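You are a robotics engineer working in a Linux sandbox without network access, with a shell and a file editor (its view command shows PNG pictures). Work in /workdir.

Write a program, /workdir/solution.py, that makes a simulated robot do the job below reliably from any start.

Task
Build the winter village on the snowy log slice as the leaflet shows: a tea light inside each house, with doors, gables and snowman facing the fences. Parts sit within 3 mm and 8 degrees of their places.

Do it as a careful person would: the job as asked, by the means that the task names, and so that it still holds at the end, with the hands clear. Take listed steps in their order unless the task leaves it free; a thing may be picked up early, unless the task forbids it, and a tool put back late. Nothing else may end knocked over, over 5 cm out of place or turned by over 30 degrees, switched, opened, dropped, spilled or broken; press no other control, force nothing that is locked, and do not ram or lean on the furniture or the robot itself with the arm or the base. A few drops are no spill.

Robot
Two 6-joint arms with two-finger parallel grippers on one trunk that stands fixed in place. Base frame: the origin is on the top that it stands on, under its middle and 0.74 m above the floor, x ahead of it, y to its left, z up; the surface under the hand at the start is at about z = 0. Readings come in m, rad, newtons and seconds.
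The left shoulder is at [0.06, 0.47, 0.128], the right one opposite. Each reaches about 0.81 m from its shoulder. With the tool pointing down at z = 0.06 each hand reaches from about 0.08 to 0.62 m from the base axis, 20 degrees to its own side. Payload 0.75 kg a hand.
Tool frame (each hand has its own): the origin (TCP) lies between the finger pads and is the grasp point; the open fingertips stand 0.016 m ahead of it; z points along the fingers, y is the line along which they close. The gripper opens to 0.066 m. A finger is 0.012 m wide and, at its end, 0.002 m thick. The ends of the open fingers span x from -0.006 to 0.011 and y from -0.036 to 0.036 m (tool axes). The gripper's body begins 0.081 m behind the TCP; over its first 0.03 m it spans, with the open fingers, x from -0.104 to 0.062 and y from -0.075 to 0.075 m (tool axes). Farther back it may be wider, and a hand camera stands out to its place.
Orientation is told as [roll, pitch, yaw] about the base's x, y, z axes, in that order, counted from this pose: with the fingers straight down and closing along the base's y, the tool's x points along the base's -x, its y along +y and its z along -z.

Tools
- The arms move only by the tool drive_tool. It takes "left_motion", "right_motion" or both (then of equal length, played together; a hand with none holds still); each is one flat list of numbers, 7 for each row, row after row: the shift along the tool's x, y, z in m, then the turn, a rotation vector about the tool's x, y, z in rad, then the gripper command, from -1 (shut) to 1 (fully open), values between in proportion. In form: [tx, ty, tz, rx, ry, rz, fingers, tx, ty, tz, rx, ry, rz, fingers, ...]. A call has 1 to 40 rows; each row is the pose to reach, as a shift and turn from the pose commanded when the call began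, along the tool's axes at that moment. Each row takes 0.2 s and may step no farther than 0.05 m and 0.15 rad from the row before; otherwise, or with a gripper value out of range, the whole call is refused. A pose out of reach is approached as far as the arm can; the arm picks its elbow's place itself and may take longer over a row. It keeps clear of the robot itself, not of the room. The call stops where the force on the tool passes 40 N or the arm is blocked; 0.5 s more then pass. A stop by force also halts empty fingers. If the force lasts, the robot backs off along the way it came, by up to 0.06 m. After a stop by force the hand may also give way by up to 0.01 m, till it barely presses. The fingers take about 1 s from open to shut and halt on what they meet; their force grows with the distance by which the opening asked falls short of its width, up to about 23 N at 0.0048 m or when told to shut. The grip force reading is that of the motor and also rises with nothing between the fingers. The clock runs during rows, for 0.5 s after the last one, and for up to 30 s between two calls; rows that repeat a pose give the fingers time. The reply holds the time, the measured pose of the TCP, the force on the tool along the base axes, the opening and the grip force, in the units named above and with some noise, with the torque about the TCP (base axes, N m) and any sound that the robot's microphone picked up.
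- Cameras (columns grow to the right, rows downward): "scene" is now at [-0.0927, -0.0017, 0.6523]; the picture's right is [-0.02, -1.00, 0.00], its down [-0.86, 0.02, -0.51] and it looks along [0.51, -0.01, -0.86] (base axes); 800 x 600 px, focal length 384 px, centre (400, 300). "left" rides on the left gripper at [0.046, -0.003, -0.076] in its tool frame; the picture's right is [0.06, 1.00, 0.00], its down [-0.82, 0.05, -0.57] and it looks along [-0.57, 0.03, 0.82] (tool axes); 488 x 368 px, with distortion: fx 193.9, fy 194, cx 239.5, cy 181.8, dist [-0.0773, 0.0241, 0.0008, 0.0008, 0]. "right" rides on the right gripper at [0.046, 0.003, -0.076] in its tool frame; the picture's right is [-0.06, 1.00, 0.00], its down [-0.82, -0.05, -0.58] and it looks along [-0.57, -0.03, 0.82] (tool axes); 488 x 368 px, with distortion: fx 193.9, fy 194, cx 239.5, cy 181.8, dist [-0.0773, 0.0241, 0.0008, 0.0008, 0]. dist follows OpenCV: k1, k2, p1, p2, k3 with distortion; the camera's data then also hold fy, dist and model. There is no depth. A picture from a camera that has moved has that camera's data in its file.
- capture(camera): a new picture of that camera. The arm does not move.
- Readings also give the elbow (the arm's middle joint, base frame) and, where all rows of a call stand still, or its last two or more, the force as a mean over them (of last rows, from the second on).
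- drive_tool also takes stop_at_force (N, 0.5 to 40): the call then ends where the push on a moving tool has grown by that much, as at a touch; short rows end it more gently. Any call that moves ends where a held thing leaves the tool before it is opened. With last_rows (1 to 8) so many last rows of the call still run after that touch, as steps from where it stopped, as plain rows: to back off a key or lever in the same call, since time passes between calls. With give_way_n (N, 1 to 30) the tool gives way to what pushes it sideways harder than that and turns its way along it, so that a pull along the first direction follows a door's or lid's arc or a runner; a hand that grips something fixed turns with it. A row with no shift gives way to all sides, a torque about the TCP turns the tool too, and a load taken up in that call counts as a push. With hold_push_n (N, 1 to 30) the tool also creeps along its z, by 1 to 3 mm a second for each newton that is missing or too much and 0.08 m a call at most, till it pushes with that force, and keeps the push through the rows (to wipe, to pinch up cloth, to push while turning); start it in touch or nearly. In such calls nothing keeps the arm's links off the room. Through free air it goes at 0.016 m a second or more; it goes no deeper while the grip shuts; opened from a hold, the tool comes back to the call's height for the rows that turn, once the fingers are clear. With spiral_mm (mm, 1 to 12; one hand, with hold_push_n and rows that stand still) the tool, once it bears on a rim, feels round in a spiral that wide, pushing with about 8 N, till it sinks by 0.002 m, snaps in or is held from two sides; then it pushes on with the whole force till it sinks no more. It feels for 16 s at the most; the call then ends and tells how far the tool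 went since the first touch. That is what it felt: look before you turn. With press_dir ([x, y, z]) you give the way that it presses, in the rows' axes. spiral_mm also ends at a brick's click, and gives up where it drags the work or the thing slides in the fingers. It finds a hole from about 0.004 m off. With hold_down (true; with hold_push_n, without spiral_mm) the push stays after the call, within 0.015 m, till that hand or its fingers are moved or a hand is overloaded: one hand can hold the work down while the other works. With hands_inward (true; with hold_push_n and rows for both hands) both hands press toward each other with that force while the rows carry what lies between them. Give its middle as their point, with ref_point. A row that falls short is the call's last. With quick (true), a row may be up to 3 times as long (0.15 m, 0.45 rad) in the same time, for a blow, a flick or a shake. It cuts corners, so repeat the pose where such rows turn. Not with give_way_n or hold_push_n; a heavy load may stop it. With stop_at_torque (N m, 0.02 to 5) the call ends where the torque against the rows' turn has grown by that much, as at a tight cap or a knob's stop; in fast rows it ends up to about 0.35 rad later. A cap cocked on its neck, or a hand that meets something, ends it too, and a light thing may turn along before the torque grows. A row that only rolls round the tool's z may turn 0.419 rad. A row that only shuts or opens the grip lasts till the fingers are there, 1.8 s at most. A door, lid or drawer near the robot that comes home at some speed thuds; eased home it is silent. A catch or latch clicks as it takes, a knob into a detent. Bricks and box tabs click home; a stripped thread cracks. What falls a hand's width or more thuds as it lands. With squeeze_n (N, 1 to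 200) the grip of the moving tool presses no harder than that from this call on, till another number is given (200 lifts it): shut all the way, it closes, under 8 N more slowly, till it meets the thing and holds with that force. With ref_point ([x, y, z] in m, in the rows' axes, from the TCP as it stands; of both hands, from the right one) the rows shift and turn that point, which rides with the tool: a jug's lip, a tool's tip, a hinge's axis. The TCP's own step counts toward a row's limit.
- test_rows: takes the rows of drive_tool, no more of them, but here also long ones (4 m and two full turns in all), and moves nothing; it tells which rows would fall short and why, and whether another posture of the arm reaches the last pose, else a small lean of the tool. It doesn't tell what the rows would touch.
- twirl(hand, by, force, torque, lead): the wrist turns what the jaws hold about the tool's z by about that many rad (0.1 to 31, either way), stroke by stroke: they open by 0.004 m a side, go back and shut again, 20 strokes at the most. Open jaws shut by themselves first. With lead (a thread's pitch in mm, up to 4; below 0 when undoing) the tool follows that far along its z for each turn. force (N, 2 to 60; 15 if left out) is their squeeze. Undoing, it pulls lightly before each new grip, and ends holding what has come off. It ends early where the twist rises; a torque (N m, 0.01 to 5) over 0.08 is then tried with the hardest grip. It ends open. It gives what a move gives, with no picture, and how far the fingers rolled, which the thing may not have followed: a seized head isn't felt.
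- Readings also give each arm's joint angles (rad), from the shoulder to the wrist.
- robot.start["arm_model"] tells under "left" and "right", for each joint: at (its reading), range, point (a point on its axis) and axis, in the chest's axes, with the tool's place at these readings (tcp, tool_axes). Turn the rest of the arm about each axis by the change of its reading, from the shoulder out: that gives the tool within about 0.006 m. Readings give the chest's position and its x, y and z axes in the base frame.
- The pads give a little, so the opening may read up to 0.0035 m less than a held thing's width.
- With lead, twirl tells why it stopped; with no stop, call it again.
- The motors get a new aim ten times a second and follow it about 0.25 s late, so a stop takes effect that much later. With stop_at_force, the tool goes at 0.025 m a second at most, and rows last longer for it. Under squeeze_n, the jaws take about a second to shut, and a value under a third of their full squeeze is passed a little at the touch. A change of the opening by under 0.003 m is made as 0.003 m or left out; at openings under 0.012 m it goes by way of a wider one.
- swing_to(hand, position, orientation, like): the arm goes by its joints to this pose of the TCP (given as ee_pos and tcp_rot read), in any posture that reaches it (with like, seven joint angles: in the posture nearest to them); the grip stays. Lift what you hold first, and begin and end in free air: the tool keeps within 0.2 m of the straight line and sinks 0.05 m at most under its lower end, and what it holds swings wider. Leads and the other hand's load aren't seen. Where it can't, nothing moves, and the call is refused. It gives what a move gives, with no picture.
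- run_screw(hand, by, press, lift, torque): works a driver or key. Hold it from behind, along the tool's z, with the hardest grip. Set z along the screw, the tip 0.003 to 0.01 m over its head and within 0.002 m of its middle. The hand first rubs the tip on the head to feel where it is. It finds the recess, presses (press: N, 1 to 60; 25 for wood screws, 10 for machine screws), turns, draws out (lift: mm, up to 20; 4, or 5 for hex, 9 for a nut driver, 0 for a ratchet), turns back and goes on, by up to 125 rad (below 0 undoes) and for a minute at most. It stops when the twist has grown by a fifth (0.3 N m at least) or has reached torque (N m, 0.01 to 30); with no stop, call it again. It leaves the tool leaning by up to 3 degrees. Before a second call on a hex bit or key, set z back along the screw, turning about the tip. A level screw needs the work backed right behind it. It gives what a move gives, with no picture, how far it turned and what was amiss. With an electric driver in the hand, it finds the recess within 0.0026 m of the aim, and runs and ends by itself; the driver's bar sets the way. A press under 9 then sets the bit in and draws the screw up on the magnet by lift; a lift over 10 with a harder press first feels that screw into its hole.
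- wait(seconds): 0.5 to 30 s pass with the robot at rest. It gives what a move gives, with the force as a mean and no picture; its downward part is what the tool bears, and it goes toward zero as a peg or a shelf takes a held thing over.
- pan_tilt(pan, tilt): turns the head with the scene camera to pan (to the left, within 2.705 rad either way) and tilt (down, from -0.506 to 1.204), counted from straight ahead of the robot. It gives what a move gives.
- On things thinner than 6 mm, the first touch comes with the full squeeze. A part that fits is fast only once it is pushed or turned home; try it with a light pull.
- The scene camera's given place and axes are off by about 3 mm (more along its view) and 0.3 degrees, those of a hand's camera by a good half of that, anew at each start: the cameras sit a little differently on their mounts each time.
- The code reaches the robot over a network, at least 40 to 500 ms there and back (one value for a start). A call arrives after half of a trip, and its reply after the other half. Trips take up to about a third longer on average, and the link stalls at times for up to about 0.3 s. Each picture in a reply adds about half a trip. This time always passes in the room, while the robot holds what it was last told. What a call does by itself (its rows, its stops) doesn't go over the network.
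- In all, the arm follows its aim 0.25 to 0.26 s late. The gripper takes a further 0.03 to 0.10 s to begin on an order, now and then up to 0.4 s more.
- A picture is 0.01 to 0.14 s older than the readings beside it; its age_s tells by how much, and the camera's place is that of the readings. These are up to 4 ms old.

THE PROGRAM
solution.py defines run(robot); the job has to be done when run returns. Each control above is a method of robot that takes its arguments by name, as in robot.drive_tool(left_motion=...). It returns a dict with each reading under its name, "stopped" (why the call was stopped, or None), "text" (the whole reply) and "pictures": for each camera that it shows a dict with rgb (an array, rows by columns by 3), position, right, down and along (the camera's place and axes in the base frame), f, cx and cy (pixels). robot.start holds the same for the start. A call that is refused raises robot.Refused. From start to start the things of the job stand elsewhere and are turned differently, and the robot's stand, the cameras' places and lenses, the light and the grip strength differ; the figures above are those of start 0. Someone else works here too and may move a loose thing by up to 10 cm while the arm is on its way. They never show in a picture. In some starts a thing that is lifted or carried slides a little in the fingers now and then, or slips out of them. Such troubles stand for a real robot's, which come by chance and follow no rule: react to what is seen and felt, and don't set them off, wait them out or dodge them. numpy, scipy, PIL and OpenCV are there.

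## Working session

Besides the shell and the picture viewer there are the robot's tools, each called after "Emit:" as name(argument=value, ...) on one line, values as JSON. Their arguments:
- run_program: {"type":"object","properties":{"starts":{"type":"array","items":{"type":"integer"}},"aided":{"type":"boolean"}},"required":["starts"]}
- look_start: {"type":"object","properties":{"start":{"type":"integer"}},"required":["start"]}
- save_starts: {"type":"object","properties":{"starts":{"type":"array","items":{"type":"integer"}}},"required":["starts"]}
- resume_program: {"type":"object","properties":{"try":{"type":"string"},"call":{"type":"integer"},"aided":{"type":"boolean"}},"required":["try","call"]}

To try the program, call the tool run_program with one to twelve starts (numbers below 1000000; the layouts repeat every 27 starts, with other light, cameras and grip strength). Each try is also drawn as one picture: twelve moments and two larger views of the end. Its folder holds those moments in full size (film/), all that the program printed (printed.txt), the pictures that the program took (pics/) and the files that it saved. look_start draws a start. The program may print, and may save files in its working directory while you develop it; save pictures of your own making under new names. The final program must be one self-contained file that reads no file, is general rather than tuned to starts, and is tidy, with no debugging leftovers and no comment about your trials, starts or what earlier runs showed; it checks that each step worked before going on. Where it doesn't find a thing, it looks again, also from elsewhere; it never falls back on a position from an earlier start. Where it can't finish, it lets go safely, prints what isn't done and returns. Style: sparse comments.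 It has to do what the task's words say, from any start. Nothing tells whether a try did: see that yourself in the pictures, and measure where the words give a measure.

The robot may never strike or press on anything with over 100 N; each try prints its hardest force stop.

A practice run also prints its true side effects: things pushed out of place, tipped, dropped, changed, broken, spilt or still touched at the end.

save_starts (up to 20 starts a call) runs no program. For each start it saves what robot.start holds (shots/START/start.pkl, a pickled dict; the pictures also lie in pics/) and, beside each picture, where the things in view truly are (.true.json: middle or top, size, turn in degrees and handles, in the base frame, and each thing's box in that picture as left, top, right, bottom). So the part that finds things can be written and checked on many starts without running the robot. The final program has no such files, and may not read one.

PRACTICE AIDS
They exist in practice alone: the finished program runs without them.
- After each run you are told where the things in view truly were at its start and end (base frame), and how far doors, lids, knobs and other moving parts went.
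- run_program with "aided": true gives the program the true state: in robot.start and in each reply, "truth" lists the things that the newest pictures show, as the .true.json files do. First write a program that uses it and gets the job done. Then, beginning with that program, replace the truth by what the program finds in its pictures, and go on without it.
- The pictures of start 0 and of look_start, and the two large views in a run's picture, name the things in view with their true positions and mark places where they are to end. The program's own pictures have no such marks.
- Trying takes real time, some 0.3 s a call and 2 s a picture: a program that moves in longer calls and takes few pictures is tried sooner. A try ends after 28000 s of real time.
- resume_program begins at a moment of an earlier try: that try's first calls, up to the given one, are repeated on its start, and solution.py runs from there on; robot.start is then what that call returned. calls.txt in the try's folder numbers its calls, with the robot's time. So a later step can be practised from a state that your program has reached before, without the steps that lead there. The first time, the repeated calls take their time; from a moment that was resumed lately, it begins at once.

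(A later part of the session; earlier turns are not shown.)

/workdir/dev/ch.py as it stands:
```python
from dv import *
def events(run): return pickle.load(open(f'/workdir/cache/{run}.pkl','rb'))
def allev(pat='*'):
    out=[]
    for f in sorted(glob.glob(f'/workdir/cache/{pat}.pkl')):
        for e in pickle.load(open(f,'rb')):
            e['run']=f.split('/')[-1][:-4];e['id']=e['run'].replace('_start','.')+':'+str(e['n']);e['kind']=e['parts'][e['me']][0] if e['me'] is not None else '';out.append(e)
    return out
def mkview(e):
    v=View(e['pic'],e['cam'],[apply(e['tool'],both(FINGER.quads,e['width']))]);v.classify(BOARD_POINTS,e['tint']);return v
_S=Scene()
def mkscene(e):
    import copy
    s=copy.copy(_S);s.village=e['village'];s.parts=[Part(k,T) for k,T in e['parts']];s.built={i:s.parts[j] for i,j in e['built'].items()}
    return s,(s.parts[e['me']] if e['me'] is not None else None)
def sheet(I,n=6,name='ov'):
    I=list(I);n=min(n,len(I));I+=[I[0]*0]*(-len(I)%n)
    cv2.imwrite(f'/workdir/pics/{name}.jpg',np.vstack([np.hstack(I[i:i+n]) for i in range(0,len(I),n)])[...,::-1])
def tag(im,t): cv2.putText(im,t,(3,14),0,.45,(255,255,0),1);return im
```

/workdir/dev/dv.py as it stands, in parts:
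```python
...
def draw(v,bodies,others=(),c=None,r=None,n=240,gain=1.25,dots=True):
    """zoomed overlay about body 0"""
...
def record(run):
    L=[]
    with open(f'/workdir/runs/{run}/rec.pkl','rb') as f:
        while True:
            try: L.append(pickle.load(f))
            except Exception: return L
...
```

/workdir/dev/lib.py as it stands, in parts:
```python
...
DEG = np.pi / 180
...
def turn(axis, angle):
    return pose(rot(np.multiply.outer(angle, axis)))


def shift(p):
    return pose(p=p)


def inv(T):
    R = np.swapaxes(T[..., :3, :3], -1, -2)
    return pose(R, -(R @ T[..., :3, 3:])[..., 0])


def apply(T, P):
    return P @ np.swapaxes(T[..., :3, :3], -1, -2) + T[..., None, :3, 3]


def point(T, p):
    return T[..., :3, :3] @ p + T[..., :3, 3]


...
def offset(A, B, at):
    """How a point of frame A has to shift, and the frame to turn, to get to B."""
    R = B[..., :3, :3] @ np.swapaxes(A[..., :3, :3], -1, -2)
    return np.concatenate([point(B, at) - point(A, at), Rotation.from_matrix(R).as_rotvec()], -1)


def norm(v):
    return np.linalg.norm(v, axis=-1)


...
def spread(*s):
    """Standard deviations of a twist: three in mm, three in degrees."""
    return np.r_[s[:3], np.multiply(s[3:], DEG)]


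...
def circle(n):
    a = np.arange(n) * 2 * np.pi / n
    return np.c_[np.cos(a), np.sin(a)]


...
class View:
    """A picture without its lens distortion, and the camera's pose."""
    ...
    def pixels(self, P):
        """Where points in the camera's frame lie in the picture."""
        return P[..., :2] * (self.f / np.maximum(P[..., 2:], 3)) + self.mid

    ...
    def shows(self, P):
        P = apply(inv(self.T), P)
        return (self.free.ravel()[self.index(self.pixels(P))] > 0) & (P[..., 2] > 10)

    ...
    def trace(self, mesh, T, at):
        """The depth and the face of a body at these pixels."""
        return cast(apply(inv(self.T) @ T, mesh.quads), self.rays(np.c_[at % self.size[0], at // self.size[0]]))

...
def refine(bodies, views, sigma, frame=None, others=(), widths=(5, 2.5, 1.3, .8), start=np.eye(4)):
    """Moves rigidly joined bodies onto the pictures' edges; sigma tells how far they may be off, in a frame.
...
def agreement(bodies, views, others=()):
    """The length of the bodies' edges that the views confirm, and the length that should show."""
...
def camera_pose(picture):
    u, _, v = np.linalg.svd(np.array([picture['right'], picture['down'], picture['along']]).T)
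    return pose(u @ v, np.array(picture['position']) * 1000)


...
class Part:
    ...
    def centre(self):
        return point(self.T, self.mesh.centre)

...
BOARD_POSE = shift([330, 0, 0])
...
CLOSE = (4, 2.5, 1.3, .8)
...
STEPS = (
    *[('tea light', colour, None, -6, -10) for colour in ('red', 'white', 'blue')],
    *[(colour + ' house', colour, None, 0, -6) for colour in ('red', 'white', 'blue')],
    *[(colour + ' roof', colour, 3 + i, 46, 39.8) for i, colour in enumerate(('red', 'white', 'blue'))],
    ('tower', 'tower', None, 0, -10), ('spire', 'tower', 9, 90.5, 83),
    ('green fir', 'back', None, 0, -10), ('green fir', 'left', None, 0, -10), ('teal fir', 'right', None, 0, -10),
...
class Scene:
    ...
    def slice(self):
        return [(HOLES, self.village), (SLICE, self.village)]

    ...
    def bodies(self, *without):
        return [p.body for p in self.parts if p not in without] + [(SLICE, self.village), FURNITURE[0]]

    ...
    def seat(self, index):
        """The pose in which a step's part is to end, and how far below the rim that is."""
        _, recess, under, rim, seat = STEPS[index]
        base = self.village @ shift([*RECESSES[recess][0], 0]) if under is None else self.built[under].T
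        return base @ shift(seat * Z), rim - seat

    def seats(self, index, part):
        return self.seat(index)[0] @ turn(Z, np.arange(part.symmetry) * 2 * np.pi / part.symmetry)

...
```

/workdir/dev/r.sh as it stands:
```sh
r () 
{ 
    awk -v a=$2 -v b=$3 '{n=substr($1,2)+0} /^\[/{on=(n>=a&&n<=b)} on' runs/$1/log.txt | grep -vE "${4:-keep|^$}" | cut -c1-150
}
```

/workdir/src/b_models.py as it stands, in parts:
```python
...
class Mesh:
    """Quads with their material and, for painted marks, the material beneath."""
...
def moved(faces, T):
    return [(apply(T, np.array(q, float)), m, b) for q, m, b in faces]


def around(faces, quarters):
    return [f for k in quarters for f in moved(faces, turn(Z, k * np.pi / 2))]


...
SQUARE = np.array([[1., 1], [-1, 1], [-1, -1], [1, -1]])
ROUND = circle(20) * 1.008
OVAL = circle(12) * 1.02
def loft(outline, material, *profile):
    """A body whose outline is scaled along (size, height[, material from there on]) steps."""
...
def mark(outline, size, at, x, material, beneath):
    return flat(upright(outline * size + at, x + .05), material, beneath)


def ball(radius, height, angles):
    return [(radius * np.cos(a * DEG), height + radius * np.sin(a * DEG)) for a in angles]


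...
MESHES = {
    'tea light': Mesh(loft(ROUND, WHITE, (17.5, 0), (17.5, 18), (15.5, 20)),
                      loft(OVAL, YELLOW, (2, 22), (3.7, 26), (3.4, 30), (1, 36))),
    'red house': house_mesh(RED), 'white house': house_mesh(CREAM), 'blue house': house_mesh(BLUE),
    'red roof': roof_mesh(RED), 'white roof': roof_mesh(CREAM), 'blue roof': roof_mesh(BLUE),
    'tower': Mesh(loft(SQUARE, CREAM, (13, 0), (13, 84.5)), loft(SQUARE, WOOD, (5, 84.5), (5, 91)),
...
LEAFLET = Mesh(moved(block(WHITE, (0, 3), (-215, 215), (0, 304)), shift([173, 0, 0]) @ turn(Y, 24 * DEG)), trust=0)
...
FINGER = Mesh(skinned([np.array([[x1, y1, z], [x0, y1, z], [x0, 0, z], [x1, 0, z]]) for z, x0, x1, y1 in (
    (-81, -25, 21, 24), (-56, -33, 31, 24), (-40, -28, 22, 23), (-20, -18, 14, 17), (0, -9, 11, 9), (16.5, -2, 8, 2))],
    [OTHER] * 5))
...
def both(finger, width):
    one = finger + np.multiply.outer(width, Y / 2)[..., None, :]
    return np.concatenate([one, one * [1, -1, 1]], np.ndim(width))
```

View /workdir/pics/a.jpg

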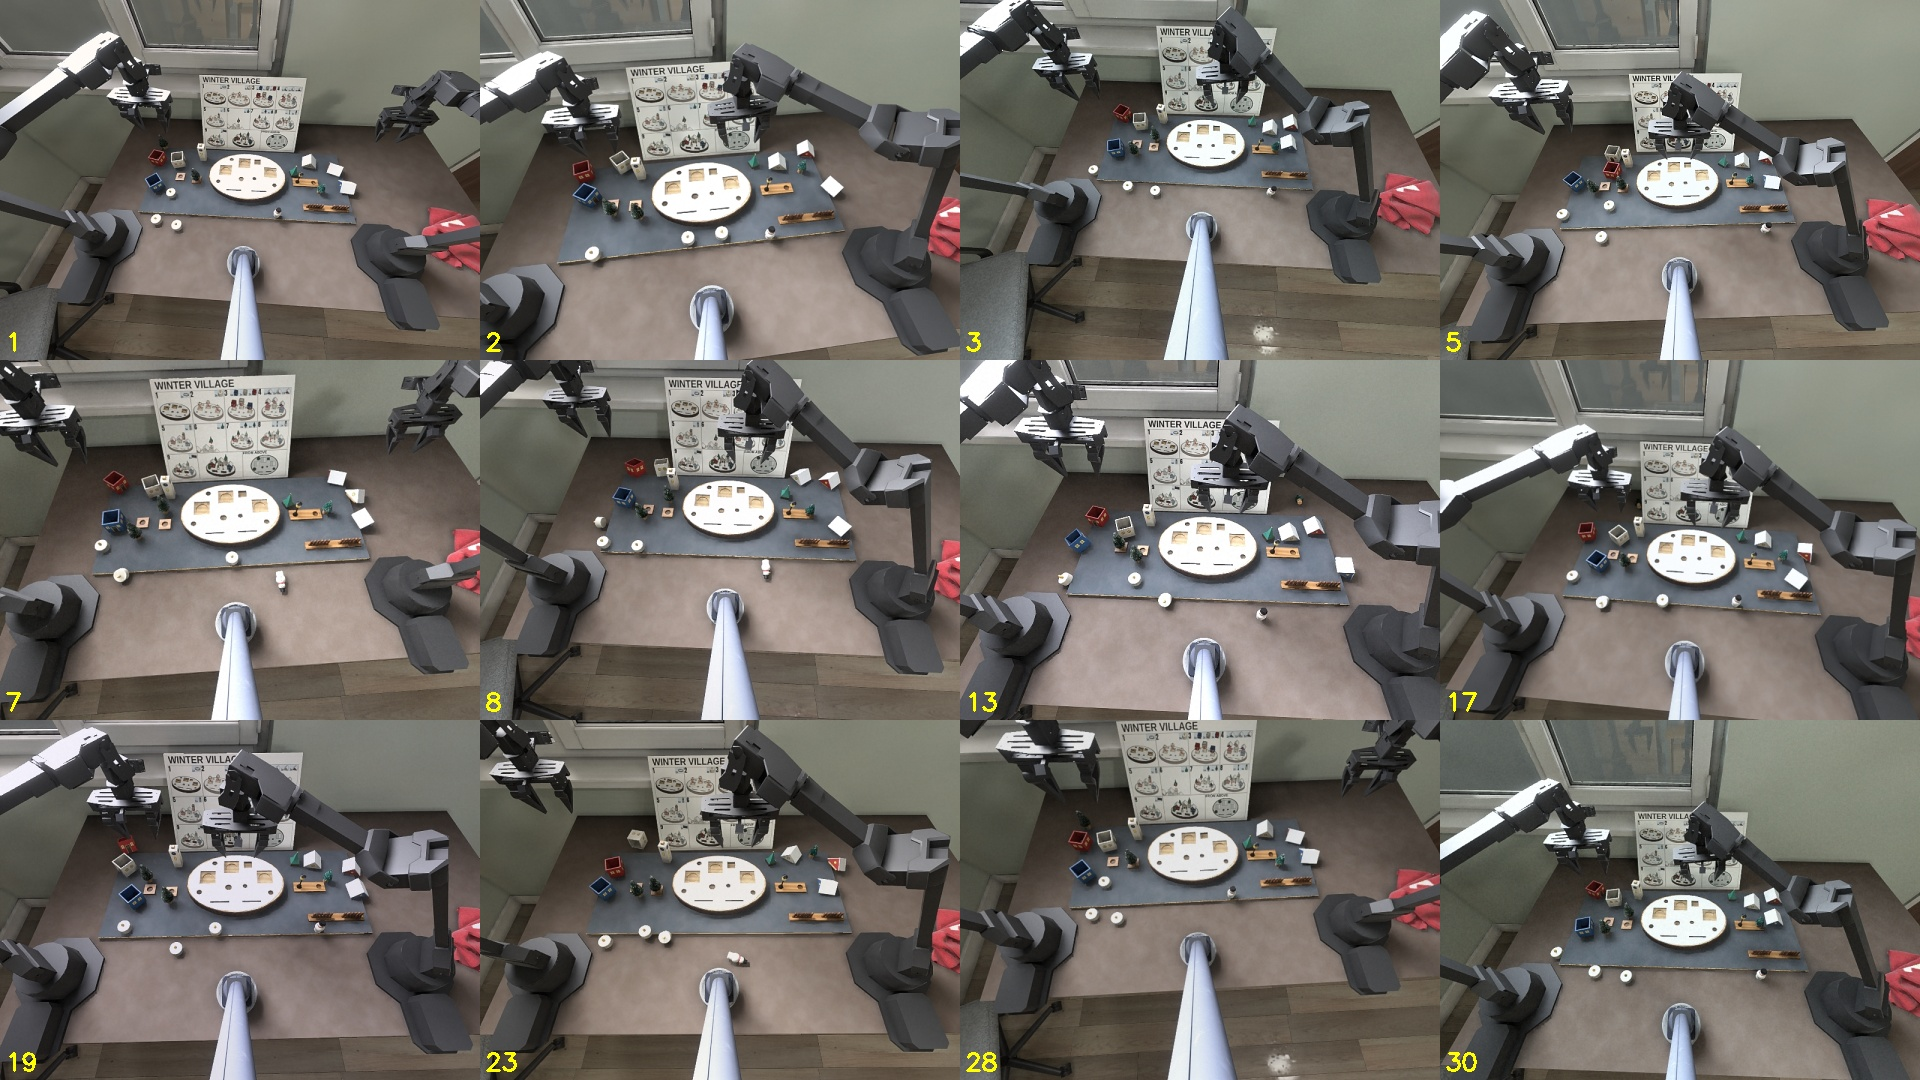

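```bash
cd /workdir/dev && cat > m6.py <<'E'
from ch import *
A=allev();c=np.array([640,330,165.]);S=[]
for e in A:
    P=point(inv(e['cam']),c)
    if P[2]>50 and abs(P[0]/P[2])<1.1 and abs(P[1]/P[2])<.85:
        v=View(e['pic'],e['cam'],[apply(e['tool'],both(FINGER.quads,e['width']))])
        if v.shows(c[None])[0] and all(norm(v.T[:3,3]-w.T[:3,3])>70 for w,_ in S): S.append((v,e))
S.sort(key=lambda s:norm(s[0].T[:3,3]-c));print([(e['id'],v.T[:3,3].round()) for v,e in S]);I=[]
for v,e in S[:6]:
    im=cv2.resize(v.rgb,None,fx=1.3,fy=1.3,interpolation=cv2.INTER_CUBIC)
    for (x,z),col in (((640,160),(255,0,0)),((640,130),(0,255,0)),((680,0),(255,255,0))):
        for u in v.pixels(apply(inv(v.T),np.array([[x,y,z] for y in range(-100,700,25)],float))): cv2.circle(im,tuple(((u+.5)*1.3-.5).astype(int)),1,col,-1)
    I.append(tag(np.ascontiguousarray(im[::-1,::-1]),e['id']+str(v.T[:3,3].round())))
sheet(I,3)
E
python m6.py
```

```text
[('017.0:425', array([233., 154., 125.])), ('017.0:14', array([187., 323., 260.])), ('017.0:670', array([182., 203., 279.])), ('017.1:542', array([200.,  81., 109.])), ('017.0:611', array([285., -47., 223.])), ('017.7:522', array([ 353., -101.,  267.])), ('017.2:94', array([105., 276., 138.])), ('017.0:23', array([228., -53., 271.])), ('017.1:482', array([ 35., 346., 307.])), ('017.3:608', array([168., -92., 218.])), ('017.2:210', array([ 448., -456.,  130.])), ('017.7:532', array([ 278., -434.,  242.])), ('017.0:33', array([ 351., -495.,  243.]))]
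```

View /workdir/pics/ov.jpg

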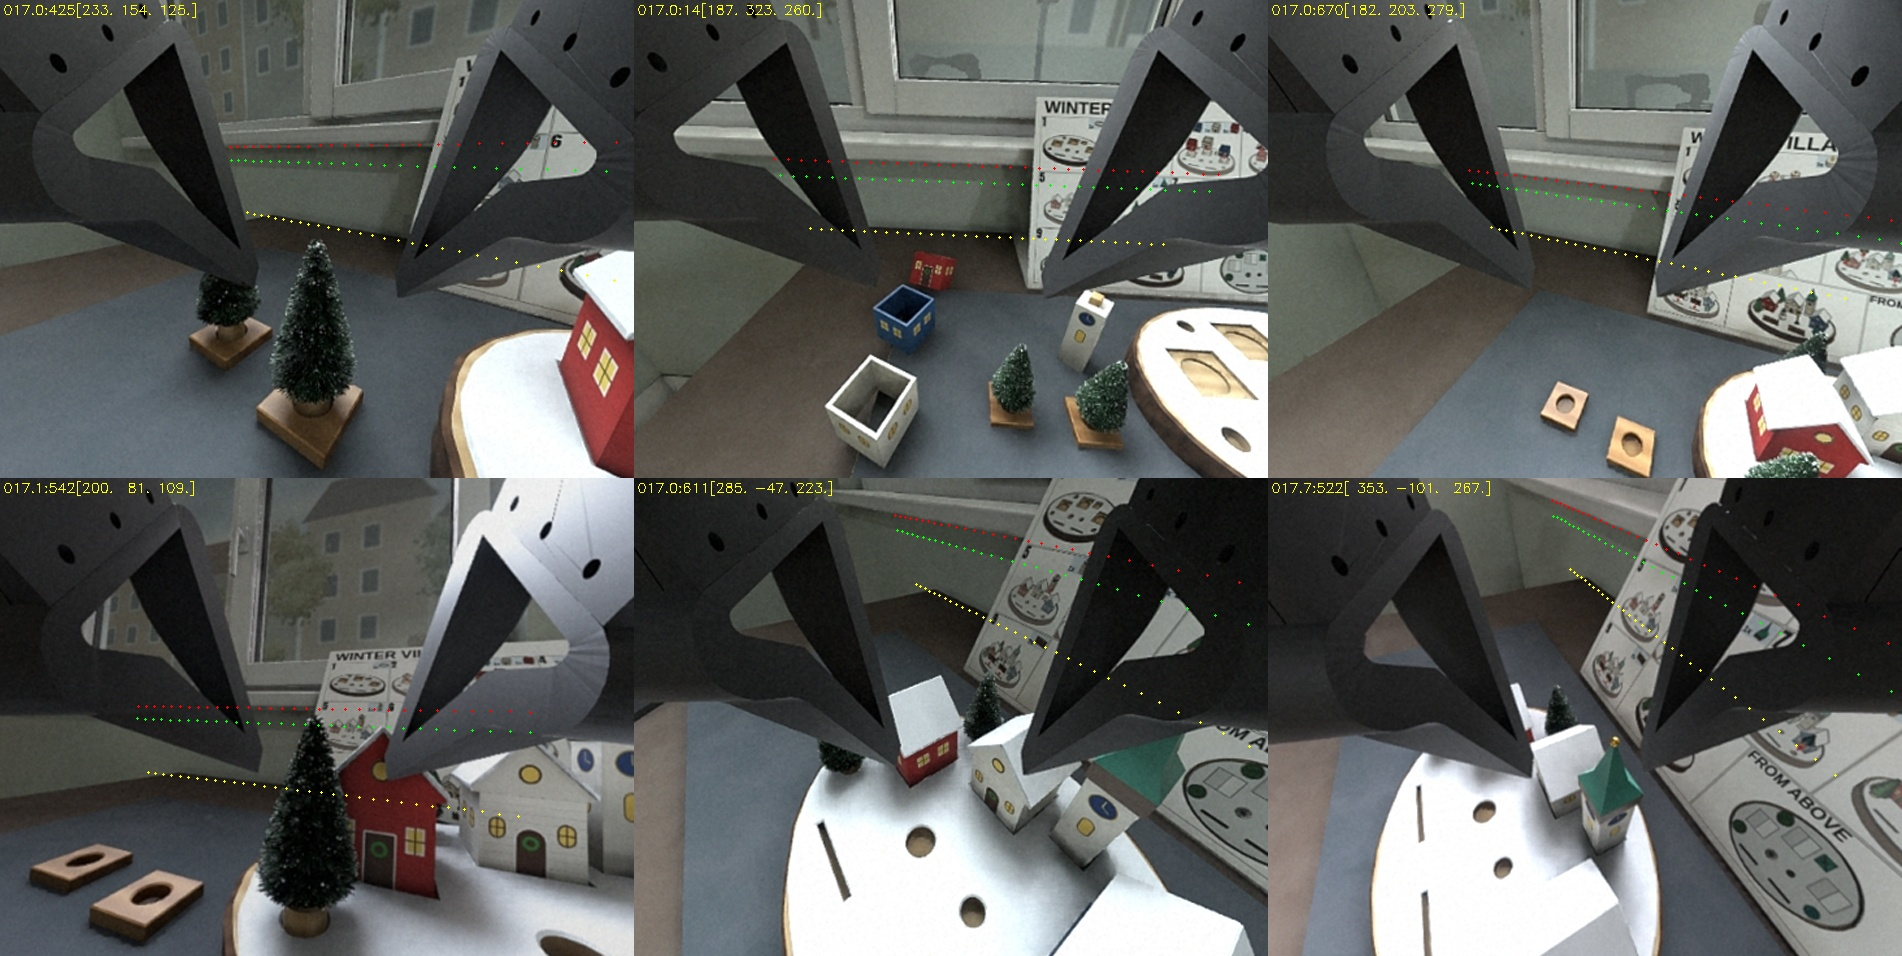

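```bash
cd /workdir/dev && cat p2.py; python - <<'E'
from ch import *
for k,T in pickle.load(open('/tmp/found17.pkl','rb')):
    if k=='green fir': print(T[:3,3],T[:3,2])
L=record('009_start17');I=[]
for n,k,r,dt in L:
    if n=='capture' and k['camera']=='left':
        p=r['pictures']['left'];v=View(p,camera_pose(p));c=np.array([580,230,40.])
        if v.shows(c[None])[0]: I.append(draw(v,[(LEAFLET,BOARD_POSE)],c=c,r=140,n=480,gain=2,dots=False))
for s,n in ((0,173),(0,176)):
    p=record('017_start0')[n-1][2]['pictures']['left'];v=View(p,camera_pose(p));I.append(draw(v,[(LEAFLET,BOARD_POSE)],c=c,r=120,n=480,gain=2,dots=False))
sheet(I,4)
E
```

```text
from dv import *
s=17
j=Job(Loose(f'009_start{s}'));sc=j.scene;sc.parts=[Part(k,T) for k,T in pickle.load(open(f'/tmp/found{s}.pkl','rb'))]
p=[p for p in sc.parts if p.kind=='green fir' and not p.upright][0];sc.parts=[p];print(p.T)
print([t for t in truth(17) if 'fir' in t['name'] or 'leaf' in t['name']])
relief=sc.relief(p);arm=j.arms[0];g,w,own=p.grasps();c,q=posture_cost(arm,p.T@g);ok=np.flatnonzero(c<99);print(len(ok))
t,o=openings(arm,q[ok],w[ok],relief,(8,12,22));print((t<99).sum())
for i in np.argsort(c[ok]+own[ok]+t)[:10]: print(c[ok[i]].round(1),own[ok[i]].round(1),t[i].round(1),(p.T@g[ok[i]])[:3,2],g[ok[i]][:3,2])
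[279.94 216.95  12.01] [0. 0. 1.]
[561.98 227.34  24.77] [ 0.92  0.33 -0.23]
```

View /workdir/pics/ov.jpg

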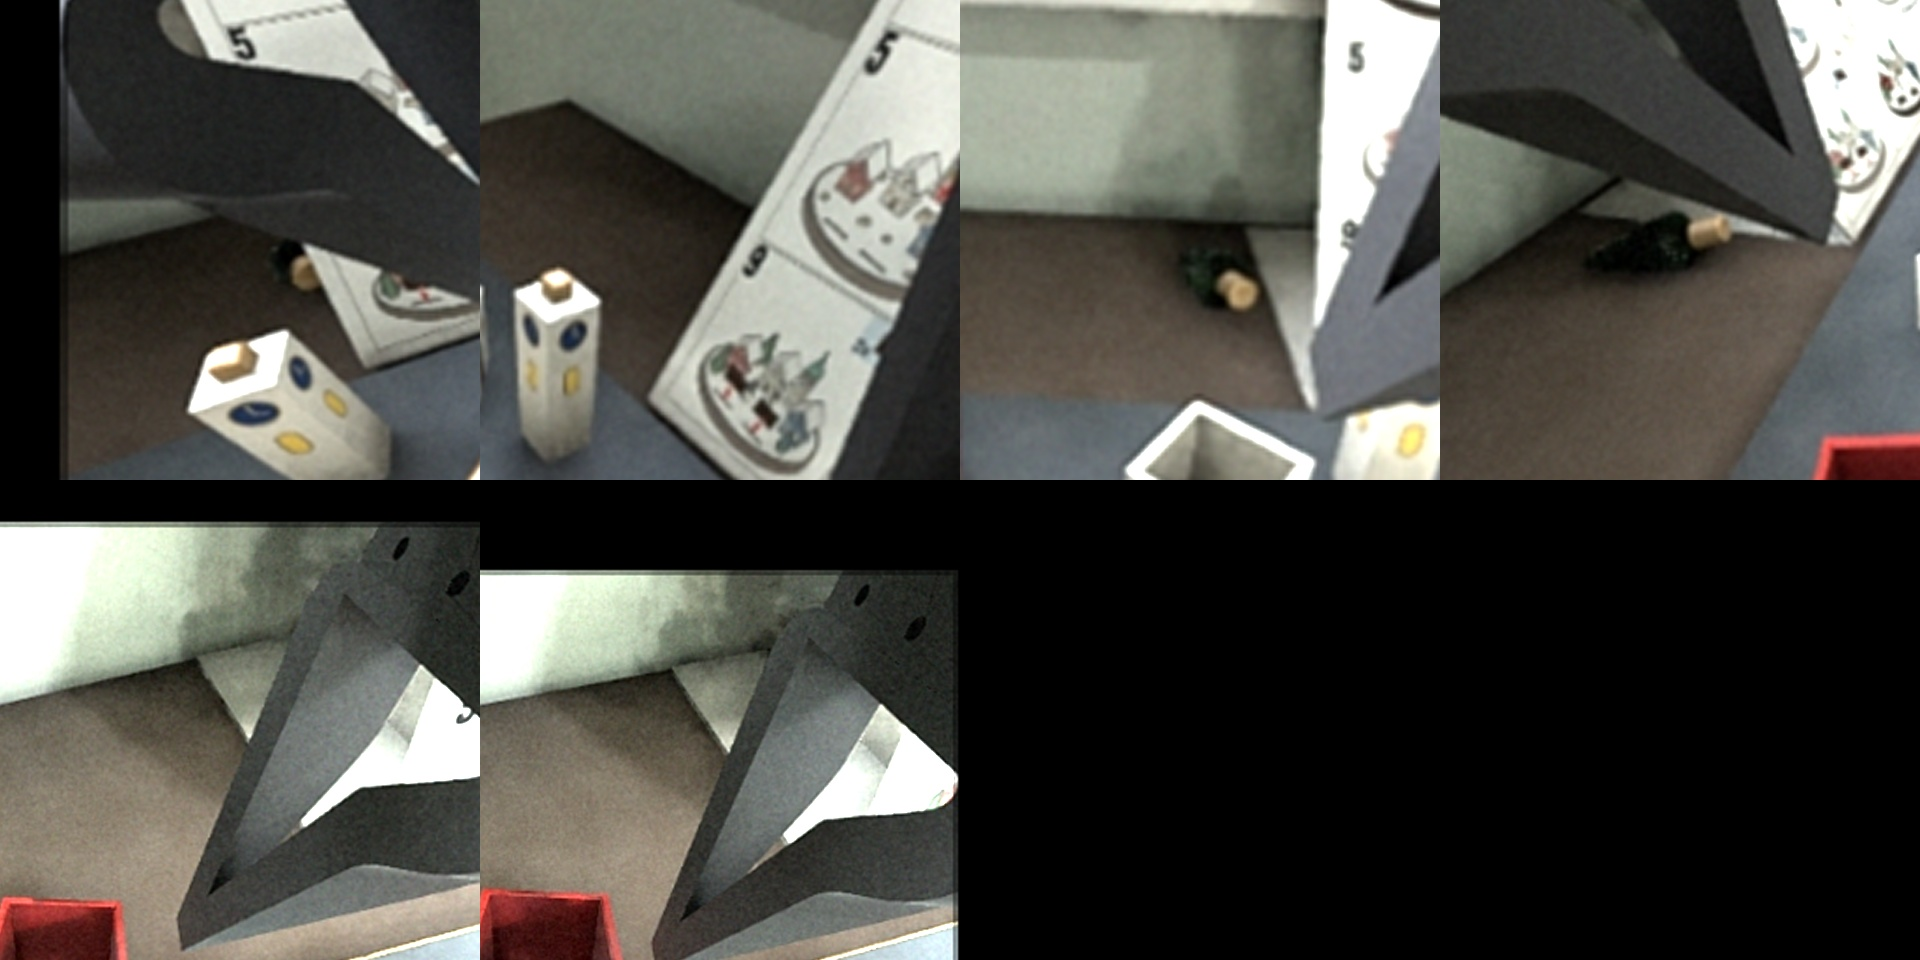

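```bash
cd /workdir && source dev/r.sh; r 017_start3 489 530 "keep|village|settle"; r 017_start3 560 590 "keep|village|settle|SEATED [^l]"; cd dev; cat > m7.py <<'E'
# overlays for cached events: m7.py RUN start:n,n [fit]
from ch import *
import sys
lib.note=lambda *a:None
I=[]
for a in sys.argv[2:]:
    s,ns=a.split(':');E={e['n']:e for e in events(f'{sys.argv[1]}_start{s}')}
    for n in map(int,ns.split(',')):
        e=E[n];v=mkview(e);sc,p=mkscene(e);I.append(tag(draw(v,[p.body],sc.bodies(p),n=380,r=p.mesh.radius*1.3,gain=1.6),f'{s}:{n}'))
sheet(I,5)
E
python - <<'E'
from ch import *
print([e['id'] for e in allev() if e['kind'] in ('lamp',)]);print([e['id'] for e in allev() if e['kind'] in ('snowman',)]);print([e['id'] for e in allev() if e['kind'] in ('fence',)])
E
```

```text
[489] SEATED teal fir [-0.5 0.2 0.8 -0.9 0.5 -0.7] 0.67 [0.0 0.1 0.0 -0.1 0.0 -0.1] 0.67
[489] PLAN 14 lamp 2.50 True right 37.00 29.00 <322.3 -203.8 84.8 yaw 53.6 tilt 0.2> <314.3 -27.3 107.0 yaw 60.0 tilt 0.2>
[491] look lamp [0.1 0.9 0.3 0.0 -0.0 0.1] 0.45 45.49
[494] look lamp [-0.4 -0.0 0.3 0.0 -0.0 0.0] 0.41 59.00
[499] grip lamp [0.4 0.7 0.3 -0.1 0.5 -0.0] 15.90 15
[501] hold lamp [-0.1 0.1 -0.3 -0.2 -0.4 0.0] 0.26 [1.5 0.2 -3.1 -1.1 -3.9 0.3] 0.46 15.90
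[501] PLAN 14 lamp 1.44 True right 16.90 30.90 <321.8 -204.3 108.1 yaw 53.8 tilt 0.2> <312.8 -24.6 103.9 yaw 90.3 tilt 3.5>
[503] hold lamp [-0.4 0.0 0.2 0.0 -0.2 0.1] 0.47 [-1.1 -0.0 1.6 -0.1 -0.2 0.2] 0.46 15.90
[505] hold lamp [-0.4 0.1 0.2 0.3 -0.5 0.1] 0.44 [-0.8 0.1 1.1 0.3 -0.6 0.3] 0.45 15.90
[511] lower 2 3.71 2.75 -0.20 False [313.0 -28.0]
[512] lower 1 6.93 6.44 -0.60 False [313.0 -28.3]
[513] lower 1 10.14 7.32 3.80 True [313.6 -26.4]
[514] lower 11 10.14 7.74 1.80 False [314.0 -26.0]
[515] lower 2 13.36 7.77 5.80 True [314.0 -25.8]
[516] lower 11 13.36 9.66 5.60 True [316.0 -26.2]
[518] hold lamp [-0.7 0.6 -0.3 -0.5 0.1 0.0] 0.44 [-0.6 0.6 -0.5 -1.5 0.5 0.1] 0.44 15.70
[518] PECK lamp 0 [-0.5 -0.3 0.1 0.2 0.3 0.1] [314.0 -28.7] 10 [2.2 2.9 0.9 -0.7 0.3 -0.0]
[522] SEATED lamp [1.2 2.0 -0.7 4.7 -1.4 0.0] 0.68 [0.2 -0.4 -0.0 0.2 0.1 -0.0] 0.54
Setback: the lamp does not sit in its place
[560] clutter 451
[560] PLAN 14 lamp 2.53 True right 37.00 29.00 <314.5 -28.8 105.1 yaw 44.0 tilt 4.9> <315.6 -29.0 105.8 yaw 30.0 tilt 0.0>
[562] look lamp [0.3 -0.0 0.7 -0.2 -0.6 -0.1] 0.58 38.67
[564] look lamp [-0.6 -0.9 1.0 -1.1 -0.1 -0.1] 0.60 61.67
[567] grip lamp [-1.5 0.4 -1.1 0.3 -0.4 -0.2] 15.90 15
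[569] hold lamp [0.1 0.0 0.0 -0.0 -0.9 -0.1] 0.50 [0.2 0.0 -0.3 -0.1 -1.2 -0.3] 0.51 15.90
[569] PLAN 14 lamp 1.42 True right 16.90 30.90 <311.3 -31.8 126.9 yaw 43.7 tilt 3.2> <314.6 -29.6 104.7 yaw 29.9 tilt 1.2>
[571] hold lamp [0.0 -0.0 0.0 -0.1 -0.7 -0.1] 0.49 [0.1 -0.0 -0.1 -0.0 -1.1 -0.4] 0.49 15.90
[574] hold lamp [0.2 0.1 -0.2 -0.1 0.5 -0.0] 0.50 [0.7 0.1 -1.3 -0.3 0.4 -0.2] 0.52 15.90
[577] lower 2 3.71 0.42 3.60 False [313.5 -28.3]
[578] lower 2 6.91 0.72 6.20 True [313.9 -27.9]
[579] lower 11 6.91 8.46 -1.40 False [312.9 -29.2]
[580] lower 1 10.12 9.77 1.80 False [313.0 -28.6]
[581] lower 1 13.32 9.60 3.60 True [314.8 -26.0]
[583] hold lamp [0.3 -0.5 -0.0 0.9 0.1 0.1] 0.44 [0.4 -0.4 -0.1 1.3 1.4 -0.1] 0.43 15.90
[583] PECK lamp 0 [0.4 -0.0 -0.1 0.6 -1.4 0.3] [311.8 -28.3] 10 [3.3 2.4 1.1 -1.3 0.7 -0.5]
[587] SEATED lamp [1.9 2.0 -0.1 4.3 -3.8 -0.4] 0.76 [-0.1 -0.2 0.0 0.1 -0.1 0.0] 0.57
Setback: the lamp does not sit in its place
['017.1:573', '017.1:575', '017.1:579', '017.1:581', '017.1:584', '017.1:592', '017.1:596', '017.2:430', '017.2:432', '017.2:436', '017.2:438', '017.2:441', '017.2:453', '017.2:457', '017.3:491', '017.3:494', '017.3:501', '017.3:503', '017.3:505', '017.3:518', '017.3:522', '017.3:562', '017.3:564', '017.3:569', '017.3:571', '017.3:574', '017.3:583', '017.3:587', '017.3:623', '017.3:626', '017.3:631', '017.3:633', '017.3:636', '017.3:648', '017.3:652', '017.7:594', '017.7:597', '017.7:601', '017.7:603', '017.7:607', '017.7:618', '017.7:622']
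['017.1:598', '017.1:600', '017.1:602', '017.1:604', '017.1:607', '017.1:611', '017.1:613', '017.1:616', '017.1:621', '017.1:625', '017.2:497', '017.2:499', '017.2:501', '017.2:503', '017.2:508', '017.2:510', '017.2:512', '017.2:517', '017.2:521', '017.7:624', '017.7:626', '017.7:631']
['017.1:627', '017.1:630', '017.1:635', '017.1:637', '017.1:639', '017.1:645', '017.1:649', '017.1:651', '017.1:653', '017.1:657', '017.1:659', '017.1:662', '017.1:672', '017.1:676', '017.2:523', '017.2:525', '017.2:529', '017.2:531', '017.2:534', '017.2:541', '017.2:545', '017.2:547', '017.2:549', '017.2:555', '017.2:557', '017.2:560', '017.2:569', '017.2:573']
```

```bash
cd /workdir/dev; python m7.py 017 3:494,503,518,522,587 1:598,600,613,625,637
```

```text
(no output)
```

View /workdir/pics/ov.jpg

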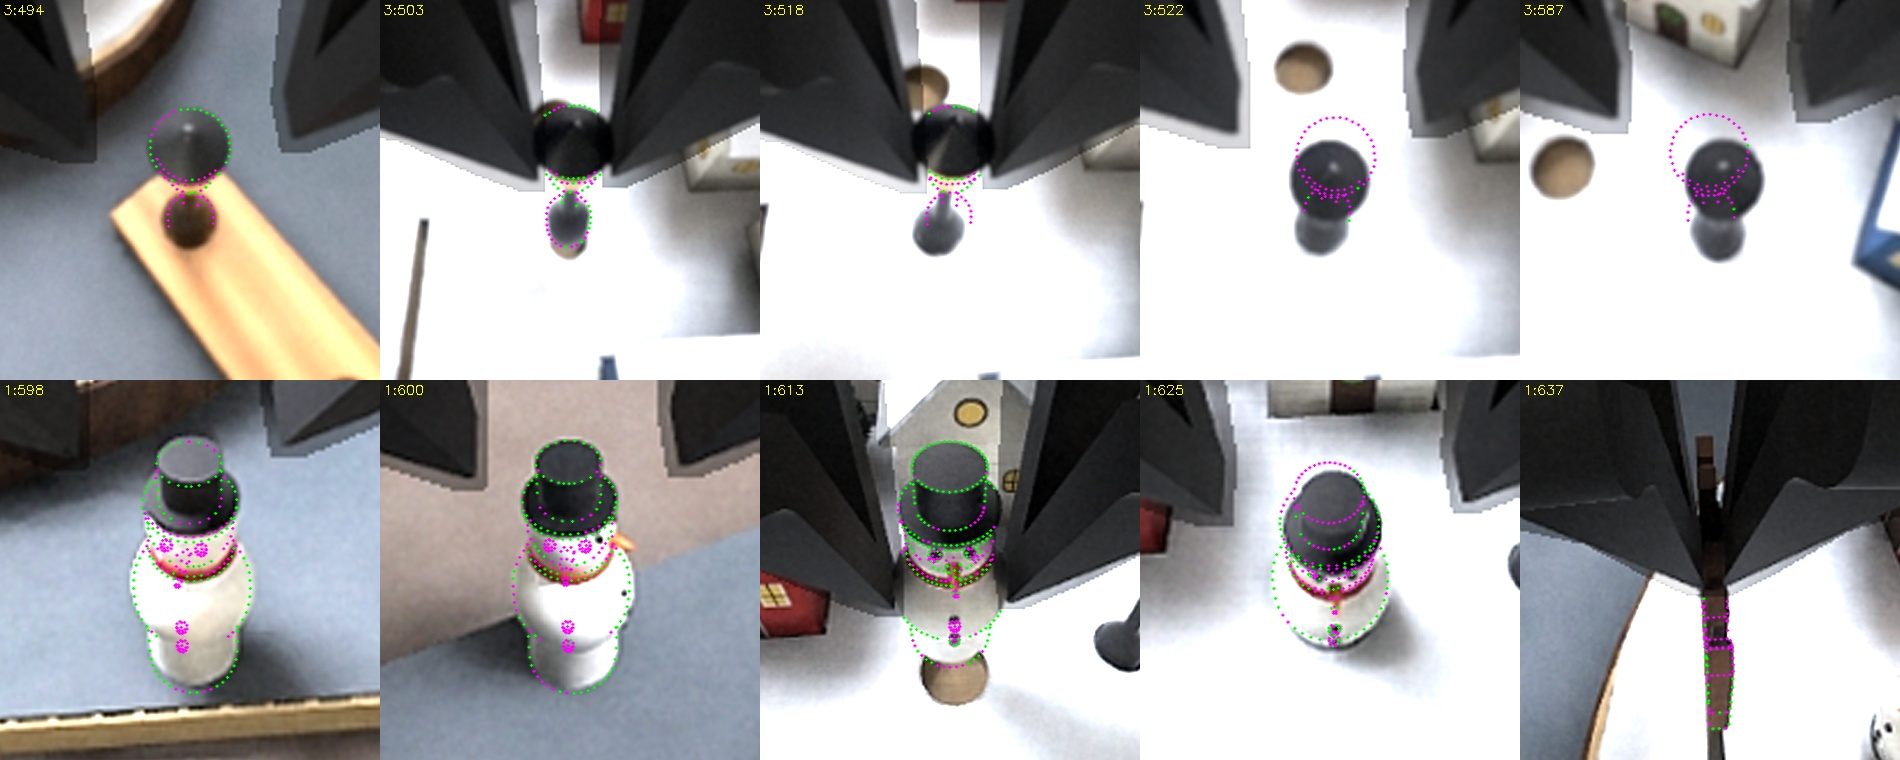

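```bash
cd /workdir/dev; cat > m8.py <<'E'
# a step's seat in the tour views between two calls: m8.py RUN lo hi step
from ch import *
import sys
lib.note=lambda *a:None
I=[]
for a in sys.argv[1:]:
    run,lo,hi,step=a.split(',');step=int(step);V=[]
    for e in events(run):
        if int(lo)<=e['n']<=int(hi) and e['who'][0]=='tour':
            v=mkview(e);sc,_=mkscene(e);T=sc.seat(step)[0];m=MESHES[STEPS[step][0]];oth=[b for b in sc.bodies() if norm(b[1][:3,3]-T[:3,3])>8]
            if v.shows(point(T,m.centre)[None])[0] and norm(v.T[:3,3]-T[:3,3])<420: V.append(v);I.append(tag(draw(v,[(m,T)],oth,n=240,r=m.radius*1.2,gain=1.2),f"{e['n']}"))
    M=refine([(m,T)],V,spread(2,2,3,4,4,4),None,oth,CLOSE)[0];print(offset(T,M@T,m.centre)/spread(1,1,1,1,1,1),np.divide(*agreement([(m,M@T)],V,oth)),np.divide(*agreement([(m,T)],V,oth)))
    I+=[I[0]*0]*(-len(I)%8)
sheet(I,8)
E
python m8.py 017_start3,522,560,14 017_start3,587,621,14 017_start1,676,720,14 017_start2,573,720,14
```

```text
[ 0.64  0.13 -1.87 -0.27 -0.57  0.37] 0.5519452092804542 0.4720971399753294
[ 0.37  0.52 -1.49  0.6   0.13  0.04] 0.4674931608237104 0.41504388094671013
[ 0.69  0.03 -1.91  0.19 -0.65  0.14] 0.6120953013673393 0.5605800501125021
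[-0.15 -0.1  -1.8  -0.28 -0.4   0.54] 0.5905725456547168 0.5253880600554541
```

View /workdir/pics/ov.jpg

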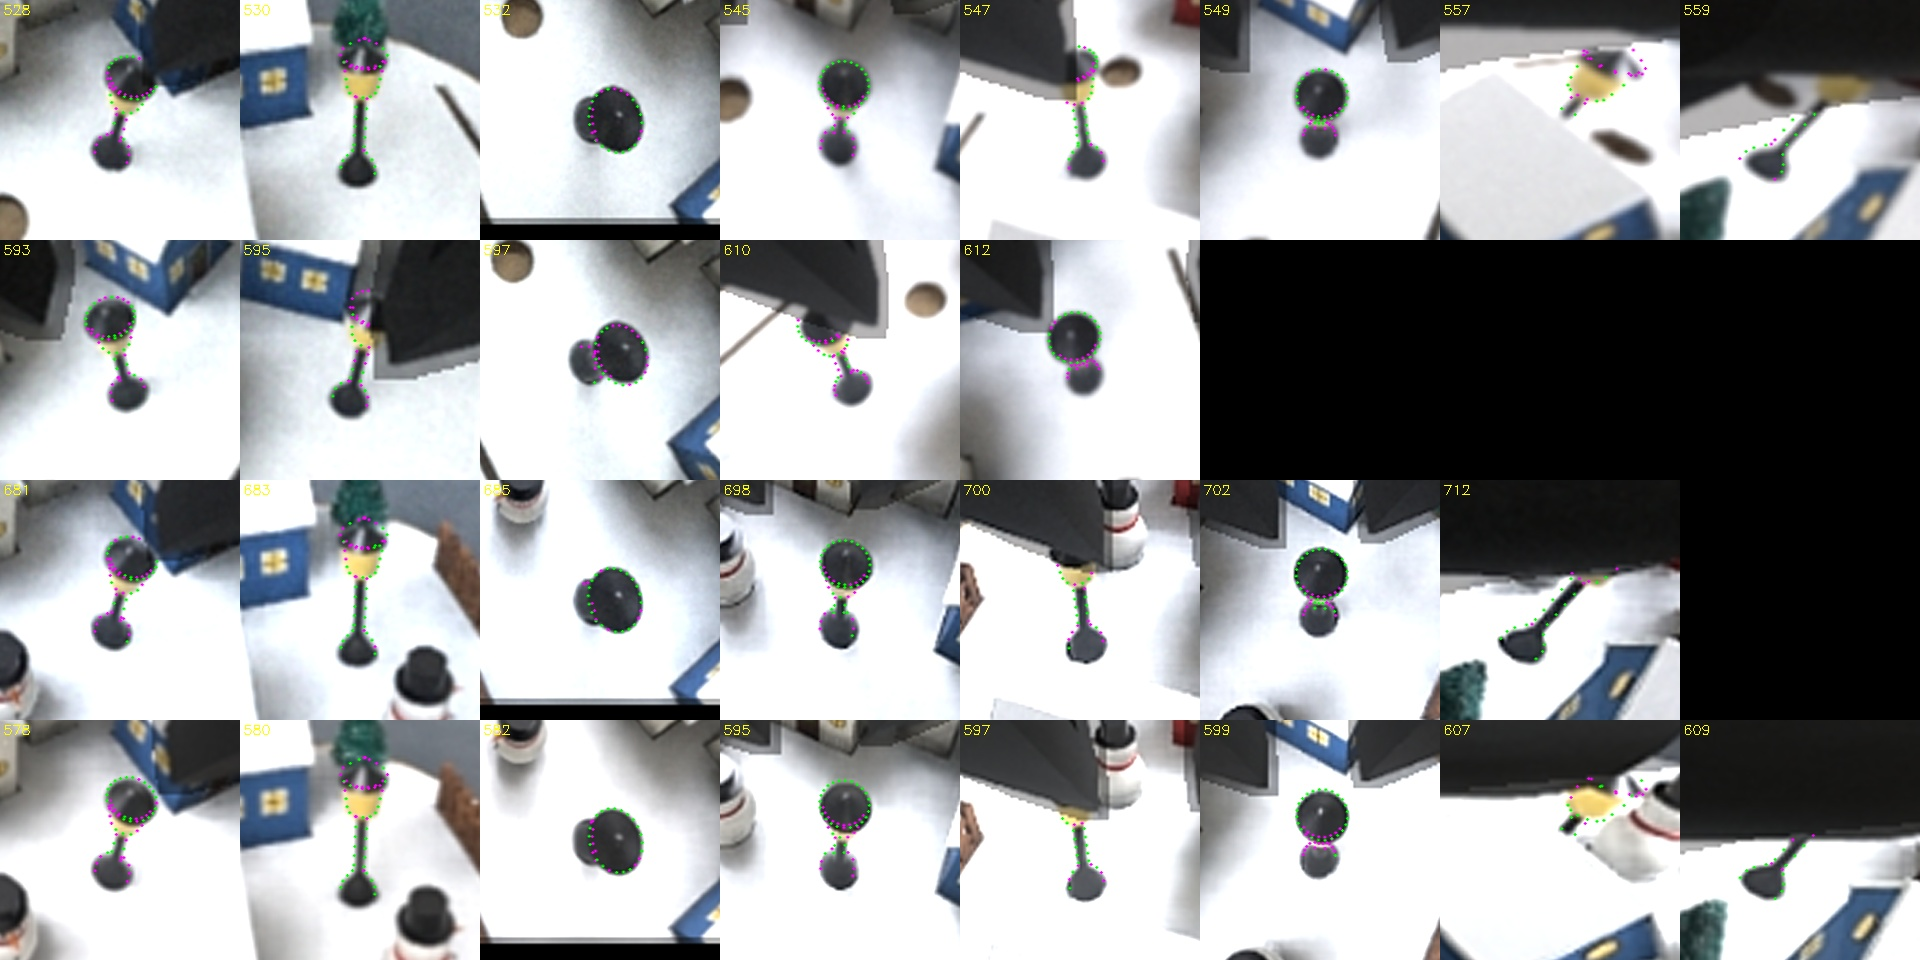

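```bash
cd /workdir/dev; cat > m9.py <<'E'
from ch import *
import sys
lib.note=lambda *a:None
def lamp(p): return Mesh(loft(OVAL, BLACK, (p[0], 0), (p[0], p[1]), (p[2], p[3]), (p[2], p[4]), (p[5], p[6], YELLOW), (p[7], p[8], BLACK), (p[9], p[8]+.1),(.5, p[10])))
def fir(c): return lambda p: Mesh(loft(ROUND, WOOD, (8, 0), (8, p[0])),loft(OVAL, c, (p[1], p[2]), (p[3], p[4]), (p[5], (p[4]+p[7])/2), (p[6], p[7])), trust=.5)
def snow(p):
    def ahead(faces, height, heading=0): return moved(faces, shift(height * Z) @ turn(Z, heading * DEG) @ turn(Y, -np.pi / 2))
    face = ahead(loft(circle(6), ORANGE, (1.5, 7.5), (.5, p[11])), p[12])
    for radius, height, heading in ((8.6, p[13], -23), (8.6, p[13], 23), (12.3, p[14], 0), (12.3, p[15], 0)):
        face += ahead(loft(circle(6), BLACK, *ball(1.2, radius, (-30, 10, 60))), height, heading)
    return Mesh(face, loft(ROUND, WHITE, (p[0], 0), *ball(p[1], p[2], (-38, -12, 12, 36, 56)), (7.1, p[3], RED), (p[4], p[3]+.5),
                           (p[4], p[3]+2), (7, p[3]+2.6, WHITE), *ball(p[5], p[6], (-12, 10)), (7.7, p[7], BLACK), (p[8], p[7]+.1),
                           (p[8], p[7]+1.5), (p[9], p[7]+1.6), (p[9], p[10])))
def tower(p): return Mesh(loft(SQUARE, CREAM, (13, 0), (13, p[0])), loft(SQUARE, WOOD, (p[1], p[0]), (p[1], p[2])),
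                  around(mark(OVAL, (p[3], p[3]), (0, p[4]), 13, BLUE, CREAM) + mark(OVAL, (p[5], p[6]), (0, p[7]), 13, YELLOW, CREAM), range(4)))
F={'lamp':(lamp,[6.9,12,2,20,50,5.5,52,7.5,66,8.5,74]),'green fir':(fir(FIR),[17.5,12.6,21,18,25,10.8,2.5,82]),'teal fir':(fir(TEAL),[17.5,10,21,14.5,25,8.7,2.5,60]),
 'snowman':(snow,[9.8,12.7,22,33.5,8.8,8.7,41,45,9.3,6.2,56,15,40,42,25,19]),'tower':(tower,[84.5,5,91,7,74,4.2,7.5,50])}
A=allev()
for kind in sys.argv[1:]:
    make,p=F[kind];p=np.array(p,float);G=[];last=None
    for e in A:
        tour=e['who'][0]=='tour'
        if not (tour or e['kind']==kind and e['who'][0] in('look_at',)): last=None;continue
        sc,me=mkscene(e)
        for part in ([q for q in sc.built.values() if q.kind==kind][:1] if tour else [me]):
            if tour:
                i=[i for i,q in sc.built.items() if q is part][0];part.T=max(sc.seats(i,part),key=lambda T:np.trace(inv(T)@part.T))
            if not part.upright or norm(e['cam'][:3,3]-part.centre)>270: continue
            if kind=='snowman' and not tour and e['who'][1]!='pick': continue
            v=mkview(e)
            if not v.shows(part.centre[None])[0]: continue
            if tour:
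                M=refine(sc.slice(),[v],spread(1.5,1.5,.7,.2,.2,.5),sc.village,[q.body for q in sc.parts],CLOSE)[0];v.T=inv(M)@v.T
            if tour and last==e['run']: G[-1][1].append(v)
            else: G.append([part.T,[v],sc.bodies(part),tour])
            last=e['run'] if tour else None
    G=[g for g in G if g[3]][:6]+[g for g in G if not g[3]][:16]
    print(kind,[len(g[1]) for g in G])
    def score(p):
        m=make(p);return np.divide(*sum(agreement([(m,T)],V,o) for T,V,o,_ in G))
    for step in (1,.6,.3):
        for g in G: g[0]=refine([(make(p),g[0])],g[1],spread(*([.4,.4] if g[3] else [1.5,1.5]),.05,.05,.05,4),None,g[2],CLOSE[1:])[0]@g[0]
        s=score(p);print(round(s,3),p)
        for i in range(len(p)):
            d=np.eye(len(p))[i]*step*(.5 if p[i]<15 else 1)
            for sg in (1,-1):
                moved_=False
                while (t:=score(p+sg*d))>s+.0015: p,s,moved_=p+sg*d,t,True
                if moved_: break
    print(round(s,3),p)
E
export OMP_NUM_THREADS=1 OPENBLAS_NUM_THREADS=1; (timeout 550 python m9.py lamp snowman tower > /tmp/o1 2>&1) & timeout 550 python m9.py 'green fir' 'teal fir' > /tmp/o2 2>&1; wait; cat /tmp/o1 /tmp/o2
```

```text
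lamp [6, 6, 1, 1, 1, 1, 1, 1, 1, 1]
0.531 [ 6.9 12.   2.  20.  50.   5.5 52.   7.5 66.   8.5 74. ]
0.616 [ 7.9 12.   2.  20.  50.   5.5 52.   9.  67.   8.5 74. ]
0.615 [ 7.9 12.   2.  20.  50.   5.5 52.   9.  67.   8.5 74. ]
0.615 [ 7.9 12.   2.  20.  50.   5.5 52.   9.  67.   8.5 74. ]
snowman [6, 6, 1, 1, 1, 1]
0.537 [ 9.8 12.7 22.  33.5  8.8  8.7 41.  45.   9.3  6.2 56.  15.  40.  42.  25.  19. ]
0.566 [ 9.8 12.7 22.  30.5  8.8  9.2 41.  45.   9.8  6.2 56.  13.  40.  43.  26.  19. ]
0.571 [ 9.8 13.  22.  30.5  8.8  9.5 41.  45.   9.8  6.2 56.  13.  40.  43.  26.  19. ]
0.573 [ 9.8 13.  22.  30.5  8.8  9.5 41.  45.3  9.8  6.2 56.  13.  40.  43.  26.  19. ]
tower [2, 4, 3, 2, 3, 2, 1, 1, 1, 1, 1, 1, 1, 1, 1, 1]
0.687 [84.5  5.  91.   7.  74.   4.2  7.5 50. ]
0.734 [84.5  5.  93.   7.  73.   4.2  8.  49. ]
0.742 [84.5  5.  93.   7.  72.4  4.2  8.  49. ]
0.744 [84.5   5.   93.    7.15 72.4   4.2   8.   49.  ]
green fir [2, 2, 2, 3, 5, 3, 1, 1, 1, 1, 1, 1, 1, 1, 1, 1, 1, 1, 1, 1, 1, 1]
0.441 [17.5 12.6 21.  18.  25.  10.8  2.5 82. ]
0.457 [17.5 12.6 21.  18.  25.  10.8  2.5 82. ]
0.463 [17.5 12.6 21.  18.  25.  10.8  2.5 82. ]
0.467 [17.5 12.6 21.  18.  25.  10.8  2.5 81.7]
teal fir [2, 2, 2, 2, 4, 1, 1, 1, 1, 1, 1, 1, 1]
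0.615 [17.5 10.  21.  14.5 25.   8.7  2.5 60. ]
0.629 [17.5 10.  21.  14.5 25.   8.7  1.5 60. ]
0.634 [17.5 10.  21.  14.5 25.   9.   1.5 60. ]
0.637 [17.5  10.   21.   14.35 25.    9.    1.5  60.  ]
```

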